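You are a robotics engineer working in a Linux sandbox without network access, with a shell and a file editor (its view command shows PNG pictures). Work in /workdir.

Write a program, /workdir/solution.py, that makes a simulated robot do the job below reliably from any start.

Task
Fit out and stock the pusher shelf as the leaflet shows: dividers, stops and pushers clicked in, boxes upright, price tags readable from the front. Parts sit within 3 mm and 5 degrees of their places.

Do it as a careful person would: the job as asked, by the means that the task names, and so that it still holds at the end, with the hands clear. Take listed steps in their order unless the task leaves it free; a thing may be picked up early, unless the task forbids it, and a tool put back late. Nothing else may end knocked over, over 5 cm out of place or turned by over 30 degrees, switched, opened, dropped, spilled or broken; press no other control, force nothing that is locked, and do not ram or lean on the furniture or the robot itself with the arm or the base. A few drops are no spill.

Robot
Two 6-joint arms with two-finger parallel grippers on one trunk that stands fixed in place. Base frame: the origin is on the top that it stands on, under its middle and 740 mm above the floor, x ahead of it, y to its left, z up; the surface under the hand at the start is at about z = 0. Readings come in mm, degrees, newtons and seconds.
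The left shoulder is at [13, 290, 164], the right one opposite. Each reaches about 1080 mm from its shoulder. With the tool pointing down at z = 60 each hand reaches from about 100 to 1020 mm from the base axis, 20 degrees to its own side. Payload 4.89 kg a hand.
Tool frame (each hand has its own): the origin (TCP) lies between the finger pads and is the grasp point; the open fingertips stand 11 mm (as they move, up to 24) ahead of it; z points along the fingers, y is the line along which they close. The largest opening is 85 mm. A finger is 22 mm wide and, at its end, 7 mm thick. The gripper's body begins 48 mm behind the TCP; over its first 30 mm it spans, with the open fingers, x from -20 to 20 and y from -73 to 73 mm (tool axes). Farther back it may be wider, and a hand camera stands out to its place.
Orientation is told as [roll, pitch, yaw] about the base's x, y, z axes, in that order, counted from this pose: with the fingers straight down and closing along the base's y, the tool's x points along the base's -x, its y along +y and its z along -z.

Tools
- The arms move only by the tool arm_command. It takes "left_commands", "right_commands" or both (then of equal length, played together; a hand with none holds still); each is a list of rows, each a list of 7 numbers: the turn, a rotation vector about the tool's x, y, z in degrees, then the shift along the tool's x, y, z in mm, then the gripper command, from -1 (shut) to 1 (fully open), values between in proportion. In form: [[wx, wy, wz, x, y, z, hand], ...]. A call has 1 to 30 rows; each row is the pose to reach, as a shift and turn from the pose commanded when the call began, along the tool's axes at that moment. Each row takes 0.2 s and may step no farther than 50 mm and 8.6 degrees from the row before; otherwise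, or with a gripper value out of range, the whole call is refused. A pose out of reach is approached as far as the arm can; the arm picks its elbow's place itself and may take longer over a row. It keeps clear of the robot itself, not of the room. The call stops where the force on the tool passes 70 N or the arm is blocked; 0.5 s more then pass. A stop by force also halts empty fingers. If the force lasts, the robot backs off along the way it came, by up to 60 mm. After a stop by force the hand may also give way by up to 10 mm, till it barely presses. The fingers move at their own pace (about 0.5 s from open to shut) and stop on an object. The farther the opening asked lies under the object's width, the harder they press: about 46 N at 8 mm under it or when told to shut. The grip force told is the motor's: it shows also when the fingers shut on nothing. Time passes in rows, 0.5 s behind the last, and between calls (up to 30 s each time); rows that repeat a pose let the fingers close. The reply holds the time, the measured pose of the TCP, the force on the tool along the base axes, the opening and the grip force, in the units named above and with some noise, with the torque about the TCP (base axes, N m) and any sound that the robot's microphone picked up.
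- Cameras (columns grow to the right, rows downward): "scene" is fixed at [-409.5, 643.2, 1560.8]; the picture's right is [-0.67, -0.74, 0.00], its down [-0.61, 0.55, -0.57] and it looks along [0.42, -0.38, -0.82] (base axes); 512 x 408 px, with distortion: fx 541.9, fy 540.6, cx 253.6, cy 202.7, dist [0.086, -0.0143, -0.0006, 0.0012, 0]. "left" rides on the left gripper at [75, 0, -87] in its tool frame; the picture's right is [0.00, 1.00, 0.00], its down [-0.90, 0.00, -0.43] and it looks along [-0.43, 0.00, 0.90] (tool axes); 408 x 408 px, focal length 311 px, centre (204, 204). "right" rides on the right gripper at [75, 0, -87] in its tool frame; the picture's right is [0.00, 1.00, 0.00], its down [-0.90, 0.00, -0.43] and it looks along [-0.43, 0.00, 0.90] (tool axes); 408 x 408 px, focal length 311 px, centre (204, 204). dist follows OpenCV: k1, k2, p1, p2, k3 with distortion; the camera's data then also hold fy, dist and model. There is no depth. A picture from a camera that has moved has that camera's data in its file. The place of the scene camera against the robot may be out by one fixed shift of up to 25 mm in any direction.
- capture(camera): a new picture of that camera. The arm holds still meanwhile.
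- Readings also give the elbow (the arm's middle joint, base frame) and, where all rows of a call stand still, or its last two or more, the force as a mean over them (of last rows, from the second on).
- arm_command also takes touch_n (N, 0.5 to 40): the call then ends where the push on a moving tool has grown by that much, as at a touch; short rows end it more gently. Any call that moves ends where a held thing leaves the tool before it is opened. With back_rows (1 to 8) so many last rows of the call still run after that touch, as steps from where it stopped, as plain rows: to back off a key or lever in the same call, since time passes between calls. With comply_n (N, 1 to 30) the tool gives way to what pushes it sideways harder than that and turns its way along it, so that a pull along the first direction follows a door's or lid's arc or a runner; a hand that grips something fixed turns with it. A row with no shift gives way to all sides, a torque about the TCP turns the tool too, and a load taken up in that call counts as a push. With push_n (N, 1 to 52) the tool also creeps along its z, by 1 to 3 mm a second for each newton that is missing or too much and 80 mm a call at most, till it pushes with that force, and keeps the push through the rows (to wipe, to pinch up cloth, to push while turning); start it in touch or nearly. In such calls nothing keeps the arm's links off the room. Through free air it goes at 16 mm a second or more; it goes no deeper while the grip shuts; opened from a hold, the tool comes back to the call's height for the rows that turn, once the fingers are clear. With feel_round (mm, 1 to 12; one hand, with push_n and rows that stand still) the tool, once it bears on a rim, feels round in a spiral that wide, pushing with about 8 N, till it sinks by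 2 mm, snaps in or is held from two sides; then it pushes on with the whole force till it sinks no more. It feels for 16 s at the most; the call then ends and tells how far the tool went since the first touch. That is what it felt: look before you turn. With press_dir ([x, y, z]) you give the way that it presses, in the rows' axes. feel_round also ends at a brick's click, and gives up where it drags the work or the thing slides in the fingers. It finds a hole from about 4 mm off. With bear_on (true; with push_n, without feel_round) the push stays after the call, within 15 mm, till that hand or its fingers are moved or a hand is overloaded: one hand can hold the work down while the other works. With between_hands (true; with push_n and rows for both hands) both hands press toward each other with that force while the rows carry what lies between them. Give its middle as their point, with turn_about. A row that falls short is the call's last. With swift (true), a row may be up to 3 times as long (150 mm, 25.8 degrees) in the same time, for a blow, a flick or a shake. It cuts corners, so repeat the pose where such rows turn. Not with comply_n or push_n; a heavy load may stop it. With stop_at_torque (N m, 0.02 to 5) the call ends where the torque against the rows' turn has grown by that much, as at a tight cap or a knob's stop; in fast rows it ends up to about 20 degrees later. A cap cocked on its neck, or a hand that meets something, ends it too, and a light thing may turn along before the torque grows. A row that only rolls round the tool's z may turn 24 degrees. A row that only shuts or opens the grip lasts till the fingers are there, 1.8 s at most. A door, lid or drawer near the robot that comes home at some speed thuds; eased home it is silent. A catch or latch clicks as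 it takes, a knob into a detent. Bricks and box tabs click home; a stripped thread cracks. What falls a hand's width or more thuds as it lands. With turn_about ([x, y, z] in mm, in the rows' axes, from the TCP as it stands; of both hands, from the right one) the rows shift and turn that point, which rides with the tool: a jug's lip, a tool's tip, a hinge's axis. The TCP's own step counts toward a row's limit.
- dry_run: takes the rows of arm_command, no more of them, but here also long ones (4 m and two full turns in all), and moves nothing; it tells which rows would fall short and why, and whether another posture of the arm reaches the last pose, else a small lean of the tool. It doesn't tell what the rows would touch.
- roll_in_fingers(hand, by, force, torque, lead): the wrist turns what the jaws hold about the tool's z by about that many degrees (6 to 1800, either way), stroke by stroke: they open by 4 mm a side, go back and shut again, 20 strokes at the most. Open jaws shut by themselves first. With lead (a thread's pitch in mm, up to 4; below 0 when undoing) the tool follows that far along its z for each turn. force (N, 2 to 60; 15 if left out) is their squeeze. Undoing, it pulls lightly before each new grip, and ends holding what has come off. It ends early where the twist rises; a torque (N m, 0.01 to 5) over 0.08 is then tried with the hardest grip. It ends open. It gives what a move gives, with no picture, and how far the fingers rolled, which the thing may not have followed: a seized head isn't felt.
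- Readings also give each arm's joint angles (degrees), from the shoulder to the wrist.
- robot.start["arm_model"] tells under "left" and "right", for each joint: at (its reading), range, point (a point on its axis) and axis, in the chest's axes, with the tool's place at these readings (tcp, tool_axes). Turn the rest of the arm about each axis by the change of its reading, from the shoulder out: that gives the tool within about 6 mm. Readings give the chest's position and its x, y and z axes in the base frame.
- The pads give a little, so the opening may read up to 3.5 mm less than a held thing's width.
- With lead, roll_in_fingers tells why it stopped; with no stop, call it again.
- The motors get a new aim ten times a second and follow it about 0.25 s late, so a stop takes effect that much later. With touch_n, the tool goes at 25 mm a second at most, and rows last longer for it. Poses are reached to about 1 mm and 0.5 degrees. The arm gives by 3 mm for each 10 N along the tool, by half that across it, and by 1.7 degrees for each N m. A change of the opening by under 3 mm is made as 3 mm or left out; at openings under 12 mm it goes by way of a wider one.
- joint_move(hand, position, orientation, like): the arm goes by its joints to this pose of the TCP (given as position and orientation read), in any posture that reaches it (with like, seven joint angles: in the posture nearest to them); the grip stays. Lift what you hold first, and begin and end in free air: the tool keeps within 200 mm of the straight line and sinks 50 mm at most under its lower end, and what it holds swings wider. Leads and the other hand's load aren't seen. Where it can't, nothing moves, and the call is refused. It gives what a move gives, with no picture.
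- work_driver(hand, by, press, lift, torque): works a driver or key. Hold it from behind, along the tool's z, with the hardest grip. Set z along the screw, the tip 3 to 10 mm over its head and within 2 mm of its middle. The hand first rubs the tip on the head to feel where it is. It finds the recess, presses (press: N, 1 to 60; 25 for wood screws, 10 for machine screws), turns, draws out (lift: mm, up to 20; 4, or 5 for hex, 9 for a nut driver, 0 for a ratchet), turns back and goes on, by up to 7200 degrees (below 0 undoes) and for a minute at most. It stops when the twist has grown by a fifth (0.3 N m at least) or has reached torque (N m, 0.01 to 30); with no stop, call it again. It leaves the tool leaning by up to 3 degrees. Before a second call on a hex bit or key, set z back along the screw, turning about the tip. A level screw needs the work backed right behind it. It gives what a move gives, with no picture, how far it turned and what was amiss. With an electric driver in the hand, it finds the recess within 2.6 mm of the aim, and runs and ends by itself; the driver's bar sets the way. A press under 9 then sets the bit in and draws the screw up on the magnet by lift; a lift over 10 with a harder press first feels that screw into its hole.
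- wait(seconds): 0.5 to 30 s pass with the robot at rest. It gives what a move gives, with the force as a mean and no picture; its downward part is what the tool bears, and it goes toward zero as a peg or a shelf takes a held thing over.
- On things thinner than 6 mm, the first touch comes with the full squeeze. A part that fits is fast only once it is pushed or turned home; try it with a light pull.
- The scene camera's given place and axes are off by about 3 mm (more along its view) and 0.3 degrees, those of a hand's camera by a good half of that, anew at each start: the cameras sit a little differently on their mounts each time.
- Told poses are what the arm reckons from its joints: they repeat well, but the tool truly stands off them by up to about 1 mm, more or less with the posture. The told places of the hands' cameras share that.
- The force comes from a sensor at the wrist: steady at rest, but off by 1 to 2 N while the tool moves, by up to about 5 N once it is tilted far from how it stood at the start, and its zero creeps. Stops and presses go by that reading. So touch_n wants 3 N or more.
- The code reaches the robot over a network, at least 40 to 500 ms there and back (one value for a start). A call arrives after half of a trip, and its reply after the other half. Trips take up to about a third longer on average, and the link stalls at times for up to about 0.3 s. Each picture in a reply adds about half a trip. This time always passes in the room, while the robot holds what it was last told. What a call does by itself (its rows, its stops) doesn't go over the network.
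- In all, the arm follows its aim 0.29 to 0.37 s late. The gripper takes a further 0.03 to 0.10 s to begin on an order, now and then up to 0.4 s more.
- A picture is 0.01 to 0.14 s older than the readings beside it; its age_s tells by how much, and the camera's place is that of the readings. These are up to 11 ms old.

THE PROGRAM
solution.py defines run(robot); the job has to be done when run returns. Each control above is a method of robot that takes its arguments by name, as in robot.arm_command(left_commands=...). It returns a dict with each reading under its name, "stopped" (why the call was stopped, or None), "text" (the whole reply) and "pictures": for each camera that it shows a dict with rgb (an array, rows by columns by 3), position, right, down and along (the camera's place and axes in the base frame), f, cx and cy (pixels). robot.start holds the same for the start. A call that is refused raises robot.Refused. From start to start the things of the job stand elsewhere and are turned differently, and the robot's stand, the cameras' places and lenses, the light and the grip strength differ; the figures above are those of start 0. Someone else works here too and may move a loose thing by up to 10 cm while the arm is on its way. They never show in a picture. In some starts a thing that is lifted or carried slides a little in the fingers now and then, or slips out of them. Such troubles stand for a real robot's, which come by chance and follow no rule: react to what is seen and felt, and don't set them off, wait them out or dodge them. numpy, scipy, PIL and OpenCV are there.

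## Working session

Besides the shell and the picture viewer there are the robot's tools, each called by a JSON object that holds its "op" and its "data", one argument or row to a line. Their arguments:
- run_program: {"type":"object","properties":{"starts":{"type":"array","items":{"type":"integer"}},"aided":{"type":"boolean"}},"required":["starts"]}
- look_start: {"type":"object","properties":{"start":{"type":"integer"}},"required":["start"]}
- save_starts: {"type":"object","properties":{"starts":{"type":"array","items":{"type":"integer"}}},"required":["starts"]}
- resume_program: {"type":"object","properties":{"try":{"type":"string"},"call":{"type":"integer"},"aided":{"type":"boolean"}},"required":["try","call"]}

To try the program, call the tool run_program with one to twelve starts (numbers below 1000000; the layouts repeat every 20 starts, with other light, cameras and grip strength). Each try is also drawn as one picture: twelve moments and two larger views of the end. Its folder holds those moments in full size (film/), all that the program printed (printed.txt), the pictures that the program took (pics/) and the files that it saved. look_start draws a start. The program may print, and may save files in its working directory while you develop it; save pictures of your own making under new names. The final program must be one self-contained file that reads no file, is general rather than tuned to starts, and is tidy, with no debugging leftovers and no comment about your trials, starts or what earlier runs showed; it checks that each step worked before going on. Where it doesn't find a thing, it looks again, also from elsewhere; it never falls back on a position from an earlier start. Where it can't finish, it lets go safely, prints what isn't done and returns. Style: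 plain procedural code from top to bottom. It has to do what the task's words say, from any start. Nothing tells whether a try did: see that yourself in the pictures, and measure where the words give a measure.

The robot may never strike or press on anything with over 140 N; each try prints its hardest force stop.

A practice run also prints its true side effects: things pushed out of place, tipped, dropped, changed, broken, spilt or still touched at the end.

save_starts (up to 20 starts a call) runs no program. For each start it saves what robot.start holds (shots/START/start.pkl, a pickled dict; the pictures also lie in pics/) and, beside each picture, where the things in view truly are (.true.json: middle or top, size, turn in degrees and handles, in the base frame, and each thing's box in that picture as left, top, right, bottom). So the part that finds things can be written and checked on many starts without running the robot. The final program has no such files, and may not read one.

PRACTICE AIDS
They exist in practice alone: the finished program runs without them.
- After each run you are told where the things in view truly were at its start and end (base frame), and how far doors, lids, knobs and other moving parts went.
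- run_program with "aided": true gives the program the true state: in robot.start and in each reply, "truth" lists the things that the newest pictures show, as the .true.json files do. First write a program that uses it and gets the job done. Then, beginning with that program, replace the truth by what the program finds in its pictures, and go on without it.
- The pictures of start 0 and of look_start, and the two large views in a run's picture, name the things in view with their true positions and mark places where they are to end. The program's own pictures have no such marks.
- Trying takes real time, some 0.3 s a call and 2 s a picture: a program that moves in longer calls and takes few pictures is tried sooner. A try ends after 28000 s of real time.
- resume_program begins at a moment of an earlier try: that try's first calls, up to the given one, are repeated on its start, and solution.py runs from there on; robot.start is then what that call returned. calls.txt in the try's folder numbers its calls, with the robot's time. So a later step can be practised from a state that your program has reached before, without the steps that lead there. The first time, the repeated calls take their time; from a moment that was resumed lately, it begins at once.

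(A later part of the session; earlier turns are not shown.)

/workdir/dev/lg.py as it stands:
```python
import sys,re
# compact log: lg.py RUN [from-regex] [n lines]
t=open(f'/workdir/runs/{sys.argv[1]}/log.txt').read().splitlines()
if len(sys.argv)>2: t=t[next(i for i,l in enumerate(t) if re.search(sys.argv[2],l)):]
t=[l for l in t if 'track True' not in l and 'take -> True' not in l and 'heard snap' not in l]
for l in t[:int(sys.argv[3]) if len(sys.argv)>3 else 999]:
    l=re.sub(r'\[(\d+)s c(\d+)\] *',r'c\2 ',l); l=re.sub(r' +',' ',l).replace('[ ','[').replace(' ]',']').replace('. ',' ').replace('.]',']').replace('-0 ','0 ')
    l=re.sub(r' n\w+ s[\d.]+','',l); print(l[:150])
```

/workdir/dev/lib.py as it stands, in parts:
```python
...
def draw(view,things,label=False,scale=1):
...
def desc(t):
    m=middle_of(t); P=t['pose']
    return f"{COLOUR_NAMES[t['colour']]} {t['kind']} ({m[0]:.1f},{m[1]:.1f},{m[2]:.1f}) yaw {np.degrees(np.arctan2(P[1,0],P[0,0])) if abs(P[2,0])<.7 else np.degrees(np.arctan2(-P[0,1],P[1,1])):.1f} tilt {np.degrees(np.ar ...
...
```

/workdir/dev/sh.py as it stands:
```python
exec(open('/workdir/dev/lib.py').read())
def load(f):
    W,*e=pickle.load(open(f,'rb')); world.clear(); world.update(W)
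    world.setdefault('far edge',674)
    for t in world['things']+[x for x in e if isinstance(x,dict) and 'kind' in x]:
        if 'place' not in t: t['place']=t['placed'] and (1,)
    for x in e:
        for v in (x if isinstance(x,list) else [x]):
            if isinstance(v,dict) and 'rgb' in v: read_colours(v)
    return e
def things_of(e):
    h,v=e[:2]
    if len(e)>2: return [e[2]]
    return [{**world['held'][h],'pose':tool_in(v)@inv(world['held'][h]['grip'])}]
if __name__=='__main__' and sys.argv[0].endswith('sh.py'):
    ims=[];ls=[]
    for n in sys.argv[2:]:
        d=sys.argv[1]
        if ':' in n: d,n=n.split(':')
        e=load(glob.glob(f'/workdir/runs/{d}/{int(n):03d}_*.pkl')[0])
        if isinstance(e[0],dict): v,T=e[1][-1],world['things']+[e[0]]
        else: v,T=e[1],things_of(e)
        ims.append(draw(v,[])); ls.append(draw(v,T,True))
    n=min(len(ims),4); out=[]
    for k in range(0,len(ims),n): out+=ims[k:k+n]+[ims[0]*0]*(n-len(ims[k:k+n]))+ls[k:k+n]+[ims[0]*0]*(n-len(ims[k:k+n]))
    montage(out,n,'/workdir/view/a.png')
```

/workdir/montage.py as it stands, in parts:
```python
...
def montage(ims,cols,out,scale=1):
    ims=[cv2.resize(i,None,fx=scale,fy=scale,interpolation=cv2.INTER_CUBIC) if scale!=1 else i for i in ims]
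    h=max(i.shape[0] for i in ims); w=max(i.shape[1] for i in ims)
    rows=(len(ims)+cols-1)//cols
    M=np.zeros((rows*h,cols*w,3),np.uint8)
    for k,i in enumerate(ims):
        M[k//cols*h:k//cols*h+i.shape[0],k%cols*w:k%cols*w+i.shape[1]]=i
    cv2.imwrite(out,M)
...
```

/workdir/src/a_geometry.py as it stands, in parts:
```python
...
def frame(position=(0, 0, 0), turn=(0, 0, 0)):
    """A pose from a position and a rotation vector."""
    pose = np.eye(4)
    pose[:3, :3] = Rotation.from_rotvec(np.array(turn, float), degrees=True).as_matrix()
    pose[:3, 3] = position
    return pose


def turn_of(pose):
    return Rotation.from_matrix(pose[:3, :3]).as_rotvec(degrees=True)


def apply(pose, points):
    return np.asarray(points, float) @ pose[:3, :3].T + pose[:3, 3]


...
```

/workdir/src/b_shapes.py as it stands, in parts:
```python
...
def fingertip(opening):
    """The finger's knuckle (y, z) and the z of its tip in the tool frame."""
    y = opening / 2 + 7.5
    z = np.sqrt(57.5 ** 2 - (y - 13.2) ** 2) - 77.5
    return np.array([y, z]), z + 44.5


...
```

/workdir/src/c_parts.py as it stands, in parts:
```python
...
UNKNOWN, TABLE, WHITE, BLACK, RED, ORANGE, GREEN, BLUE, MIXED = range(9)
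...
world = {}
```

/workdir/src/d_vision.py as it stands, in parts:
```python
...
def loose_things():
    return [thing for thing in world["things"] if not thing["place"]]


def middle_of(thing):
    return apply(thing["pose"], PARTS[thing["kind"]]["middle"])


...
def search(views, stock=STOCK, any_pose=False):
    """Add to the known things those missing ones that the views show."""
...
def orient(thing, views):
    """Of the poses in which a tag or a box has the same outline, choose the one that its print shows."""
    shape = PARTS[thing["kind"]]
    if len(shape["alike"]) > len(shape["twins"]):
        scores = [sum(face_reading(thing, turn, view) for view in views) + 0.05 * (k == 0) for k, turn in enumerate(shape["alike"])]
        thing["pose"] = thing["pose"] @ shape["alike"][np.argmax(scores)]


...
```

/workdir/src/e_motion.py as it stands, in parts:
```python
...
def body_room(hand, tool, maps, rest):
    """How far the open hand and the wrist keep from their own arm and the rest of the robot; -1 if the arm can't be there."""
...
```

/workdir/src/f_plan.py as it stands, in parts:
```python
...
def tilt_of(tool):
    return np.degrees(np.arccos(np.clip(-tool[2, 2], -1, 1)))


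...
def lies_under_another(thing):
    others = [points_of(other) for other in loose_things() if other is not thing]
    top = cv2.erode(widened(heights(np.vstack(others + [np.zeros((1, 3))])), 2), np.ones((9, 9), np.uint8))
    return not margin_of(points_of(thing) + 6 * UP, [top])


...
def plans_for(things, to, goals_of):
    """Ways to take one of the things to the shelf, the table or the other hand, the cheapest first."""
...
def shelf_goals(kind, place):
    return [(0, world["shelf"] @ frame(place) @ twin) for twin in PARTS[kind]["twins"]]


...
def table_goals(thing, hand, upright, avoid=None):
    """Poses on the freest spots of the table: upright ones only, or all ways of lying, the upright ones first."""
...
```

```bash
cd /workdir && sed -n '682,692p;838,843p;959,964p' runs/023_start16/moves.txt | cut -c1-220; sed -n '693,819p' runs/023_start16/moves.txt | cut -d' ' -f2-4,8-30 | sed 's/[0-9]\+, //g' | cut -c1-110 | uniq -c | head -40
```

```text
682 dry_run every row is in reach
683 1226.2 left 16 [-1.87, 44.96, 5.05, -510.61, 121.47, -5.9, 1.0] {} -> [154.8, 634.3, 178.3] [-0.7, 45.0, 84.4] F [0.6, 0.8, -0.9] T [-0.06, 0.12, -0.06] o 84.7 0.1 None 
684 capture 
685 1229.2 left 6 [-0.12, -0.0, -0.23, -12.67, 5.03, 159.93, 1.0] {} -> [141.1, 530.8, 56.4] [0.1, 45.2, 84.8] F [1.1, 1.1, -0.8] T [-0.08, 0.2, -0.11] o 84.7 0.0 None 
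686 capture 
687 1231.4 left 1 [0.0, -0.0, -0.0, 0.0, 0.0, 0.0, 0.36] {} -> [141.0, 531.0, 56.5] [0.1, 45.1, 84.9] F [1.0, 0.6, -0.7] T [-0.02, 0.18, -0.1] o 58.0 0.0 None 
688 1232.7 left 1 [0.47, -0.1, -0.39, 0.51, 1.3, 0.01, 0.36] {} -> [141.0, 530.9, 56.4] [0.1, 45.1, 85.4] F [1.1, 0.7, -0.9] T [-0.06, 0.19, -0.11] o 58.0 0.1 None 
689 1234.0 left 4 [0.07, -0.05, -0.02, -18.16, 0.93, 27.03, 0.36] {'touch_n': 7} -> [141.0, 531.0, 56.4] [0.1, 45.1, 85.4] F [0.7, 0.8, -0.8] T [-0.05, 0.16, -0.08] o 58.0 0.1 None 
690 1235.3 left 3 [0.15, -0.1, -0.05, 0.73, 1.46, -0.04, 0.36] {} -> [141.0, 531.0, 56.4] [0.1, 45.1, 85.4] F [1.0, 0.7, -0.6] T [-0.03, 0.19, -0.1] o 58.0 0.0 None 
691 1237.6 left 6 [-0.22, -0.05, 0.27, 13.81, -4.24, -160.34, 0.36] {} -> [153.2, 633.6, 179.5] [0.1, 45.1, 84.9] F [1.2, 1.2, -1.6] T [-0.18, 0.18, -0.12] o 58.0 0.1 None 
692 1238.9 left 1 [-0.0, -0.0, 0.0, 0.0, 0.0, 0.0, 0.36] {} -> [153.2, 633.6, 179.5] [0.1, 45.1, 84.9] F [0.7, 1.3, -1.6] T [-0.17, 0.13, -0.07] o 58.0 0.1 None 
838 1383.2 left 21 [-15.36, 21.67, -161.76, -4.76, 209.78, 9.77, 1.0] {} -> [204.6, 561.9, 187.9] [23.3, -22.5, -154.0] F [0.5, 0.8, -1.1] T [-0.09, 0.16, -0.02] o 85.3 0.1 None 
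839 1385.7 left 7 [-8.07, -2.95, -52.74, -43.21, -42.14, 8.44, 1.0] {} -> [144.5, 572.2, 182.0] [0.0, -37.3, -94.5] F [0.7, 0.3, -1.3] T [-0.04, 0.15, -0.06] o 85.3 0.1 None 
840 capture 
841 1388.5 left 5 [0.01, -0.1, 0.01, 36.6, -1.87, 124.27, 1.0] {} -> [140.0, 530.8, 72.2] [0.0, -37.5, -94.5] F [0.2, 0.3, 0.0] T [0.05, 0.06, 0.0] o 85.3 0.3 None 
842 1390.6 left 5 [0.02, 0.0, 0.03, -33.55, 1.42, -112.05, 1.0] {} -> [145.1, 572.1, 182.0] [0.0, -37.4, -94.5] F [1.5, 0.9, -0.9] T [-0.08, 0.23, -0.13] o 85.3 0.2 None 
843 1391.9 left 1 [-0.0, -0.0, 0.0, -0.0, -0.0, -0.0, 1.0] {} -> [145.0, 572.2, 182.0] [0.0, -37.5, -94.5] F [1.5, 0.7, -1.0] T [-0.07, 0.23, -0.12] o 85.3 0.1 None 
959 1520.5 left 21 [-31.79, -16.8, 123.9, -55.62, 3.6, 12.23, 1.0] {} -> [292.7, 506.4, 188.8] [41.9, 26.1, 62.8] F [1.3, 1.2, -1.2] T [-0.18, 0.27, 0.22] o 85.3 0.1 None 
960 1523.4 left 9 [-8.07, 9.82, 55.37, 12.47, 13.79, 16.36, 1.0] {} -> [268.2, 505.3, 191.9] [0.4, 60.1, -3.9] F [1.5, 1.3, -2.3] T [-0.15, 0.42, 0.28] o 85.3 0.1 None 
961 capture 
962 1526.3 left 6 [0.04, -0.05, 0.09, -49.72, -4.73, 155.7, 1.0] {} -> [159.9, 509.1, 84.5] [0.4, 60.2, -3.7] F [1.4, 1.8, -2.0] T [-0.2, 0.34, 0.35] o 84.7 0.0 None 
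963 1528.6 left 6 [-0.1, -0.2, 0.29, 39.35, 3.96, -146.93, 1.0] {} -> [267.6, 504.7, 192.2] [-0.4, 59.8, -5.0] F [0.6, 1.6, -2.3] T [-0.19, 0.35, 0.29] o 85.3 0.1 None 
964 1529.9 left 1 [-0.0, -0.0, -0.0, 0.0, 0.0, 0.0, 1.0] {} -> [267.6, 504.8, 192.2] [-0.4, 59.9, -5.0] F [0.6, 1.5, -2.2] T [-0.18, 0.35, 0.27] o 85.3 0.1 None 
      3 dry_run left hand row 24 (row 21: the arm would meet the robot's body; short by 7.0 mm and 0.0 degrees; anothe
      3 dry_run left hand row 24 (row 21: the arm would meet the robot's body; short by 10.0 mm and 0.0 degrees; no cl
      3 dry_run left hand row 21 (row 19: the arm would meet the robot's body; short by 6.0 mm and 0.0 degrees; no cle
      1 dry_run left hand row 13 (row 11: the arm would meet the robot's body; short by 14.0 mm and 0.0 degrees; anoth
      1 dry_run left hand row 15 (row 13: the arm would meet the robot's body; short by 14.0 mm and 0.0 degrees; anoth
      1 dry_run left hand row 13 (row 11: the arm would meet the robot's body; short by 14.0 mm and 0.0 degrees; anoth
      3 dry_run left hand row 29 (row 27: the arm would meet the robot's body; short by 8.0 mm and 0.0 degrees; no cle
      1 dry_run left hand row 13 (row 11: the arm would meet the robot's body; short by 17.0 mm and 0.0 degrees; anoth
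      1 dry_run left hand row 15 (row 13: the arm would meet the robot's body; short by 17.0 mm and 0.0 degrees; anoth
      1 dry_run left hand row 13 (row 11: the arm would meet the robot's body; short by 17.0 mm and 0.0 degrees; anoth
      3 dry_run left hand row 29 (row 27: the arm would meet the robot's body; short by 11.0 mm and 0.0 degrees; no cl
      1 dry_run left hand row 11 (row 9: the arm would meet the robot's body; short by 21.0 mm and 0.0 degrees; anothe
      1 dry_run left hand row 14 (row 12: the arm would meet the robot's body; short by 21.0 mm and 0.0 degrees; anoth
      1 dry_run left hand row 11 (row 9: the arm would meet the robot's body; short by 21.0 mm and 0.0 degrees; anothe
      3 dry_run left hand row 29 (row 27: the arm would meet the robot's body; short by 12.0 mm and 0.0 degrees; no cl
      3 dry_run left hand row 26 (row 24: the arm would meet the robot's body; short by 6.0 mm and 0.0 degrees; no cle
      3 dry_run left hand row 26 (row 24: the arm would meet the robot's body; short by 7.0 mm and 0.0 degrees; no cle
      3 dry_run left hand row 27 (row 25: the arm would meet the robot's body; short by 9.0 mm and 0.0 degrees; no cle
      3 dry_run left hand row 23 (row 21: the arm would meet the robot's body; short by 11.0 mm and 0.0 degrees; no cl
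      1 dry_run left hand row 13 (row 11: the arm would meet the robot's body; short by 17.0 mm and 0.0 degrees; no cl
      1 dry_run left hand row 15 (row 13: the arm would meet the robot's body; short by 17.0 mm and 0.0 degrees; no cl
      1 dry_run left hand row 13 (row 11: the arm would meet the robot's body; short by 17.0 mm and 0.0 degrees; no cl
      1 dry_run every row
      1 1276.8 left 21 540.50.-8.1.0] {} -> [68.263.568.2] [0.7.-22.9] F [0.0.-0.5] T [-0.0.0.0] o 84.7 0.0
      1 1278.8 left 4 21.-25.-76.1.0] {} -> [47.242.646.1] [0.0.-45.1] F [-0.0.-0.5] T [0.-0.-0.02] o 84.7 0.0
      1 dry_run right hand row 22 (row 14: the arm would meet the robot's body; short by 12.0 mm
      1 dry_run right hand row 23 (row 15: the arm would meet the robot's body; short by 20.0 mm
      1 dry_run right hand row 22 (row 14: the arm would meet the robot's body; short by 14.0 mm
      1 dry_run right hand row 22 (row 12: the arm would meet the robot's body; short by
      1 dry_run right hand row 24 (row 13: the arm would meet the robot's body; short
      1 dry_run right hand row 22 (row 12: the arm would meet the robot's body; short by
      1 dry_run right hand row 22 (row 16: the arm would meet the robot's body; short by 13.0 mm and 0.0
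      1 dry_run right hand row 23 (row 17: the arm would meet the robot's body; short by 13.0 mm and 0.0
      1 dry_run right hand row 22 (row 16: the arm would meet the robot's body; short by 13.0 mm and 0.0
      1 dry_run right hand row 21 (row 11: the arm would meet the robot's body; short by
      1 dry_run right hand row 22 (row 12: the arm would meet the robot's body; short by
      1 dry_run right hand row 19 (row 11: the arm would meet the robot's body; short by 11.0 mm
      1 dry_run right hand row 20 (row 12: the arm would meet the robot's body; short by 17.0 mm
      1 dry_run right hand row 20 (row 12: the arm would meet the robot's body; short by 13.0 mm
      3 dry_run left hand row 29 (row 28: the arm would meet the robot's body; short by 3.0 mm and 0.0 degrees; no cle
```

```bash
cd /workdir && export OMP_NUM_THREADS=1 OPENBLAS_NUM_THREADS=1 && cat > dev/pl.py <<'EOF'
exec(open('/workdir/dev/sh.py').read().split("if __name__")[0])
def pd(p):
    g=p['grasp']; r=f"{p['to']} {p['hand'][0]} w{g['width']} o{p['opening']} tilt {tilt_of(p['tool']):.0f}->{tilt_of(p['goal']@g['grip']):.0f} cam{p['tool'][2,0]:.1f} tip{apply(g['grip'],(0,0,fingertip(g['width'])[1])).round().astype(int)} way{[(w[:3,3]-p['tool'][:3,3]).round().astype(int).tolist() for w in p['way']]} room{body_room(p['hand'],p['tool'],p['maps'],p['rest']):.0f} c{p['cost']:.1f}"
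    return r
def stages(things,to,goals_of):
    import collections; C=collections.Counter()
    for n in ('pick_cost','goal_cost','handover_cost','way_cost'):
        def mk(f,n):
            def g(p):
                r=f(p); C[n,p['hand'][0],r is not None]+=1; return r
            return g
        globals().setdefault('_'+n,globals()[n]); globals()[n]=mk(globals()['_'+n],n)
    r=list(itertools.islice(plans_for(things,to,goals_of),2)); print(to,dict(C),[pd(p) for p in r])
EOF
cat > /tmp/t.py <<'EOF'
exec(open('/workdir/dev/pl.py').read())
load('runs/021_start16/001_survey.pkl')
T=[t for t in world['things'] if t['kind']=='stop' and middle_of(t)[0]<160][0]
world['things']=[T]; world['failed']=[]; world['refused']=[]
for p in itertools.islice(plans_for([T],'table',lambda t,h:table_goals(t,h,True)),30):
    print(pd(p)); world['refused'].append((p['hand'],p['tool']))
_,V,_=load('runs/023_start8/018_search.pkl'); search(V,any_pose=True); T=world['things'][-1]; orient(T,V); print(desc(T),T['pose'].round(2)); world['failed']=[]; world['refused']=[]
print(lies_under_another(T), world['leaflet'][:3,3], turn_of(world['leaflet']))
stages([T],'table',lambda t,h:table_goals(t,h,True)); stages([T],'table',lambda t,h:table_goals(t,h,False))
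EOF
python3 /tmp/t.py
```

```text
table l w46 o58 tilt 45->45 cam0.7 tip[-1  0  9] way[[0, 0, 25], [14, 109, 155]] room36 c8.0
table l w46 o58 tilt 38->37 cam-0.6 tip[-1  0  9] way[[0, 0, 25], [7, 50, 155]] room27 c8.3
table l w46 o58 tilt 30->30 cam-0.5 tip[0 0 9] way[[0, 0, 25], [7, 50, 155]] room25 c8.5
table l w46 o58 tilt 52->52 cam0.8 tip[-4  0 12] way[[0, 0, 25], [13, 109, 155]] room36 c8.9
table l w4.2 o16.2 tilt 52->52 cam-0.8 tip[ 0  1 24] way[[0, 0, 25], [110, -5, 155]] room26 c9.5
table l w46 o58 tilt 60->60 cam0.9 tip[-2  0 14] way[[0, 0, 25], [6, 50, 155]] room39 c9.6
table l w4.2 o16.2 tilt 45->45 cam-0.7 tip[ 0  1 24] way[[0, 0, 60], [110, -4, 155]] room23 c10.2
table l w4.2 o16.2 tilt 38->37 cam-0.6 tip[ 0  1 24] way[[0, 0, 60], [110, -3, 155]] room19 c11.1
table l w4.2 o16.2 tilt 30->30 cam-0.5 tip[ 0  0 24] way[[0, 0, 25], [110, -2, 155]] room16 c12.2
table l w46 o58 tilt 38->37 cam0.6 tip[-1  0  9] way[[0, 0, 25], [14, 109, 155]] room19 c12.3
table l w4.2 o16.2 tilt 52->52 cam0.8 tip[ 0  1 24] way[[0, 0, 25], [82, 74, 155]] room18 c13.1
table l w4.2 o16.2 tilt 45->45 cam0.7 tip[ 0  1 24] way[[0, 0, 25], [81, 75, 155]] room16 c13.2
table l w4.2 o16.2 tilt 60->60 cam0.9 tip[ 0  1 24] way[[0, 0, 60], [110, -5, 155]] room20 c13.3
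table l w4.2 o16.2 tilt 38->37 cam0.6 tip[ 0  1 24] way[[0, 0, 25], [110, -3, 155]] room14 c13.4
table l w4.2 o16.2 tilt 30->30 cam0.5 tip[ 0  0 24] way[[0, 0, 25], [110, -2, 155]] room12 c13.8
green box (425.1,-294.5,28.2) yaw 133.3 tilt 91 n474 s0.95 [[-4.9000e-01 -5.3000e-01  6.9000e-01  3.9393e+02]
 [-4.8000e-01 -5.0000e-01 -7.2000e-01 -2.6201e+02]
 [ 7.2000e-01 -6.9000e-01 -1.0000e-02  2.8630e+01]
 [ 0.0000e+00  0.0000e+00  0.0000e+00  1.0000e+00]]
False [ 580. -196.    0.] [  0.   0. -12.]
table {('pick_cost', 'r', False): 204, ('pick_cost', 'l', False): 204} []
table {('pick_cost', 'r', False): 684, ('pick_cost', 'l', False): 684} []
```

```bash
cd /workdir && for d in runs/0*; do [ -f $d/moves.txt ] || continue; python3 - "$d" <<'EOF'
import sys,re
d=sys.argv[1]; L=[l for l in open(d+'/moves.txt').read().splitlines() if '->' in l]
t0={}; n=0; out=[]
for l in L:
    p=l.split(); h=p[2]; m=re.search(r'-> \[(.*?)\].* o ([\d.]+) ([\d.]+)',l)
    if not m: continue
    f=float(m[3])
    if 'left the tool' in l and h in t0: out.append((round(float(p[1])-t0[h],1),[round(float(x)) for x in m[1].split(',')]))
    if f>3 and h not in t0: t0[h]=float(p[1]); n+=1
    if f<1: t0.pop(h,None)
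if out: print(d[5:],n,out)
EOF
done; export OMP_NUM_THREADS=1 OPENBLAS_NUM_THREADS=1; cat > dev/ss.py <<'EOF'
# ss.py RUN N view indices : show search views with labels and known things
exec(open('/workdir/dev/sh.py').read().split("if __name__")[0])
_,V,TR=load(glob.glob(f'/workdir/runs/{sys.argv[1]}/{int(sys.argv[2]):03d}_*.pkl')[0]); print(len(V))
V=[V[int(k)] for k in sys.argv[3:]] or V[:4]
montage([draw(v,[]) for v in V]+[draw(v,world['things'],True) for v in V],len(V),'/workdir/view/a.png')
EOF
python3 dev/ss.py 023_start11 5
```

```text
015_start5 24 [(3.1, [402, 251, 188]), (6.7, [446, 287, 183]), (2.7, [230, 329, 138]), (3.3, [405, 500, 179])]
023_start8 32 [(3.2, [494, 113, 187]), (3.0, [448, 370, 154]), (5.7, [385, -284, 252]), (5.4, [335, -182, 253])]
4
```

View /workdir/view/a.png

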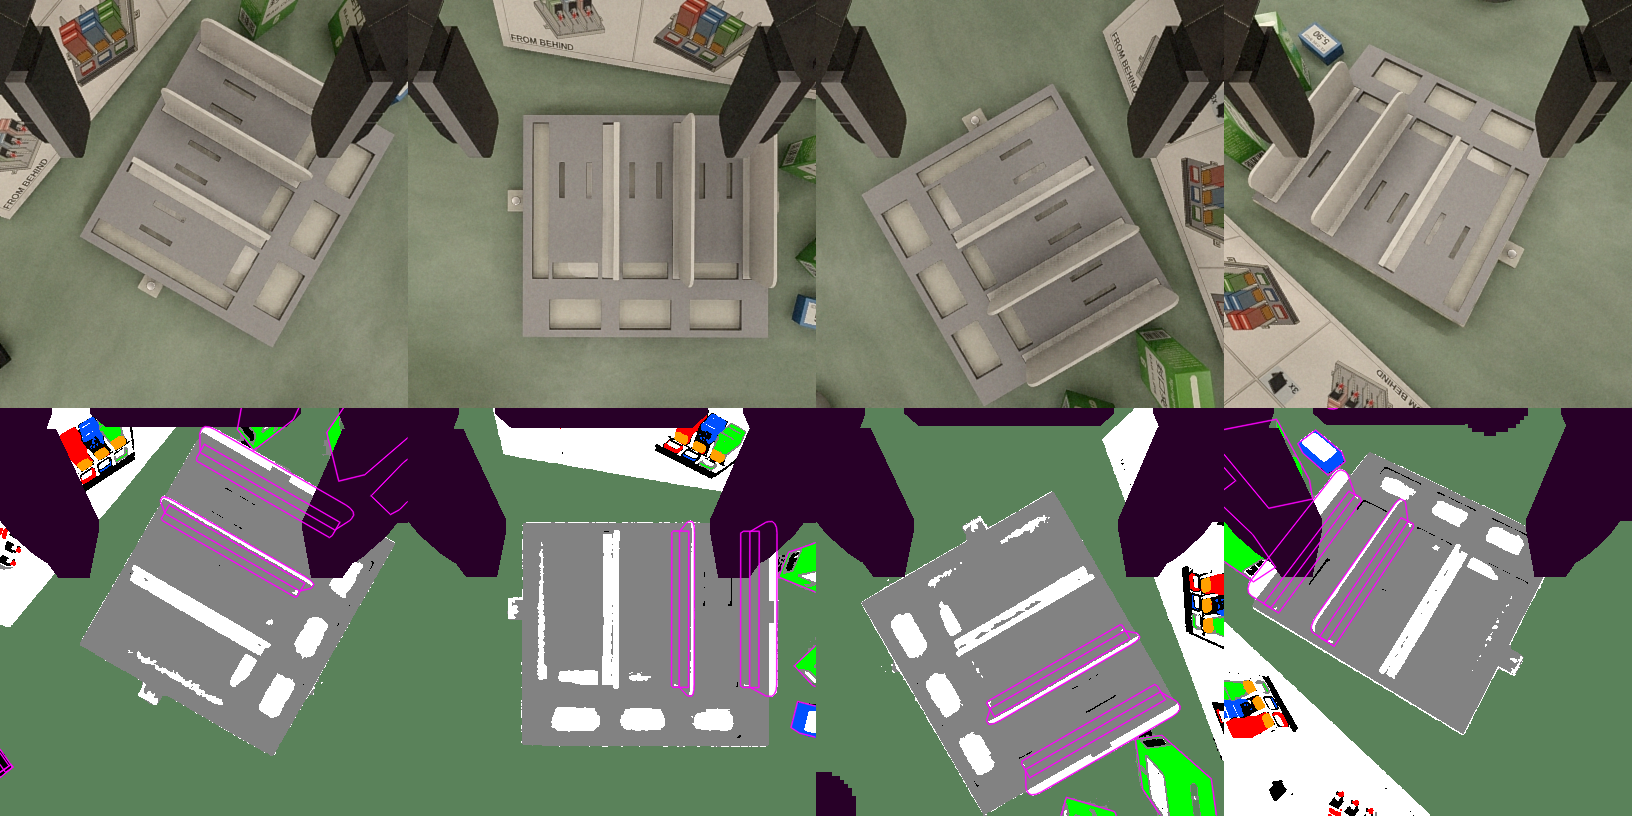

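```bash
cd /workdir && export OMP_NUM_THREADS=1 OPENBLAS_NUM_THREADS=1; cat > /tmp/t.py <<'EOF'
exec(open('/workdir/dev/pl.py').read())
_,V,_=load('runs/023_start2/008_search.pkl'); search(V,any_pose=True)
for t in world['things']:
    if t['kind']=='box': print(desc(t),t['place'],t.get('set down'))
world['failed']=[]; world['refused']=[]
R=[t for t in loose_things() if t['colour']==RED and t['pose'][2,2]>.9][0]; R['place']=(-27,72.,0); R['pose']=world['shelf']@frame(R['place'])
T=[t for t in loose_things() if t['colour']==BLUE]
stages(T,'shelf',lambda t,h:shelf_goals('box',(6,0,0)))
EOF
python3 /tmp/t.py; python3 dev/lg.py 023_start2 | grep -A8 "c605 take"; sed -n '619,626p;657,661p' runs/023_start2/moves.txt | cut -c1-200
```

```text
green box (401.9,-150.3,45.0) yaw -51.9 tilt 0 n491 s0.86 None None
blue box (296.5,51.8,73.0) yaw -0.0 tilt 0 nNone s0.00 (-27, 0.0, 0) True
red box (298.0,120.0,73.0) yaw 180.0 tilt 0 nNone s0.00 None True
green box (296.5,-20.2,73.0) yaw 180.0 tilt 0 nNone s0.00 (-27, -72.0, 0) True
blue box (340.0,310.0,45.0) yaw -150.0 tilt 0 nNone s0.00 None True
red box (341.8,264.2,15.0) yaw 9.8 tilt 90 n561 s0.97 None None
shelf {} []
c605 take left>shelf red box (298.0,120.0,73.0) yaw 180.0 tilt 0 w30 open42 tilt 0->0 tip[0 0 55.5] way1 cost 0.7
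c619 lower 0.3 [0.2, -0.7, 0.8]
c623 sits True red box 1 [0 0 0] [0 0 0.2] TRUE [1 -1 0] yaw 0 tilt 0/0
c625 take left>table black pusher (278.2,414.5,33.0) yaw 1.1 tilt 0 w18 open30 tilt 8->8 tip[1.4 0 17.5] way1 cost 3.4
c634 put_on_table [350 510 0]
c639 lower 0.3 [0.7, -0.4, 1.6]
c643 take left>table black pusher (434.8,395.5,33.0) yaw -2.0 tilt 0 w3.5 open15.5 tilt 0->0 tip[-16.2 0 35] way1 cost 3.3
c652 put_on_table [510 370 0]
c657 lower 0.0 [-0.2, -0.4, 1.1]
619 1119.9 left 5 [0.1, 0.05, -0.09, 0.12, -0.04, 10.6, -0.35] {'touch_n': 4} -> [296.4, 125.2, 107.5] [0.1, -0.1, 90.4] F [0.2, -0.7, 0.8] T [0.12, 0.01, 0.0] o 29.7 9.7 None stopped in row 5 (left h
620 1121.0 left 1 [-0.0, -0.0, 0.0, 0.0, 0.0, 0.0, -0.2] {} -> [296.4, 125.2, 107.5] [0.1, -0.1, 90.3] F [0.2, -0.6, 0.6] T [0.13, 0.01, 0.0] o 34.0 0.1 None 
621 1122.9 left 5 [0.1, -0.0, 0.37, -0.22, 0.22, -126.7, -0.2] {} -> [295.6, 125.3, 234.1] [-0.1, 0.0, 89.8] F [0.0, -0.4, 0.3] T [0.1, -0.01, -0.02] o 34.0 0.1 None 
622 1124.4 left 1 [-0.0, -0.0, 0.0, 0.0, 0.0, 0.0, 1.0] {} -> [295.6, 125.3, 233.9] [0.0, -0.1, 89.8] F [0.1, -0.5, 0.5] T [0.11, -0.01, -0.02] o 85.1 0.1 None 
623 capture 
624 dry_run every row is in reach
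625 1132.5 left 18 [-5.77, 6.01, 88.63, -289.56, 14.42, 37.68, 1.0] {} -> [282.1, 414.8, 196.8] [-0.1, 7.4, 1.3] F [-0.4, -0.8, 0.6] T [0.17, -0.1, -0.01] o 85.1 0.0 None 
626 capture 
657 1180.7 left 5 [-0.1, -0.05, -0.1, 0.25, 0.11, 10.6, -1.0] {'touch_n': 4} -> [493.3, 370.4, 59.5] [0.2, -0.1, -89.8] F [-0.2, -0.4, 1.1] T [0.13, -0.04, 0.01] o 3.9 33.5 None stopped in row 5 (left
658 1182.0 left 1 [0.0, 0.0, 0.0, 0.0, 0.0, 0.0, -0.68] {} -> [493.2, 370.4, 59.5] [0.2, -0.1, -89.8] F [-0.1, -0.4, 1.0] T [0.08, -0.05, 0.01] o 14.0 0.1 None 
659 1184.2 left 6 [0.2, 0.2, 0.19, -0.27, 0.49, -155.0, -0.68] {} -> [493.2, 370.5, 214.5] [0.2, -0.1, -89.8] F [0.0, -0.7, 0.4] T [0.12, -0.02, -0.01] o 14.0 0.0 None 
660 dry_run every row is in reach
661 1188.3 left 14 [0.1, 0.04, -44.9, -126.38, -445.68, -432.93, -0.68] {} -> [48.2, 243.9, 647.1] [0.3, -0.3, -45.3] F [0.5, -0.3, 0.1] T [0.08, 0.06, 0.01] o 14.0 0.0 None 
```

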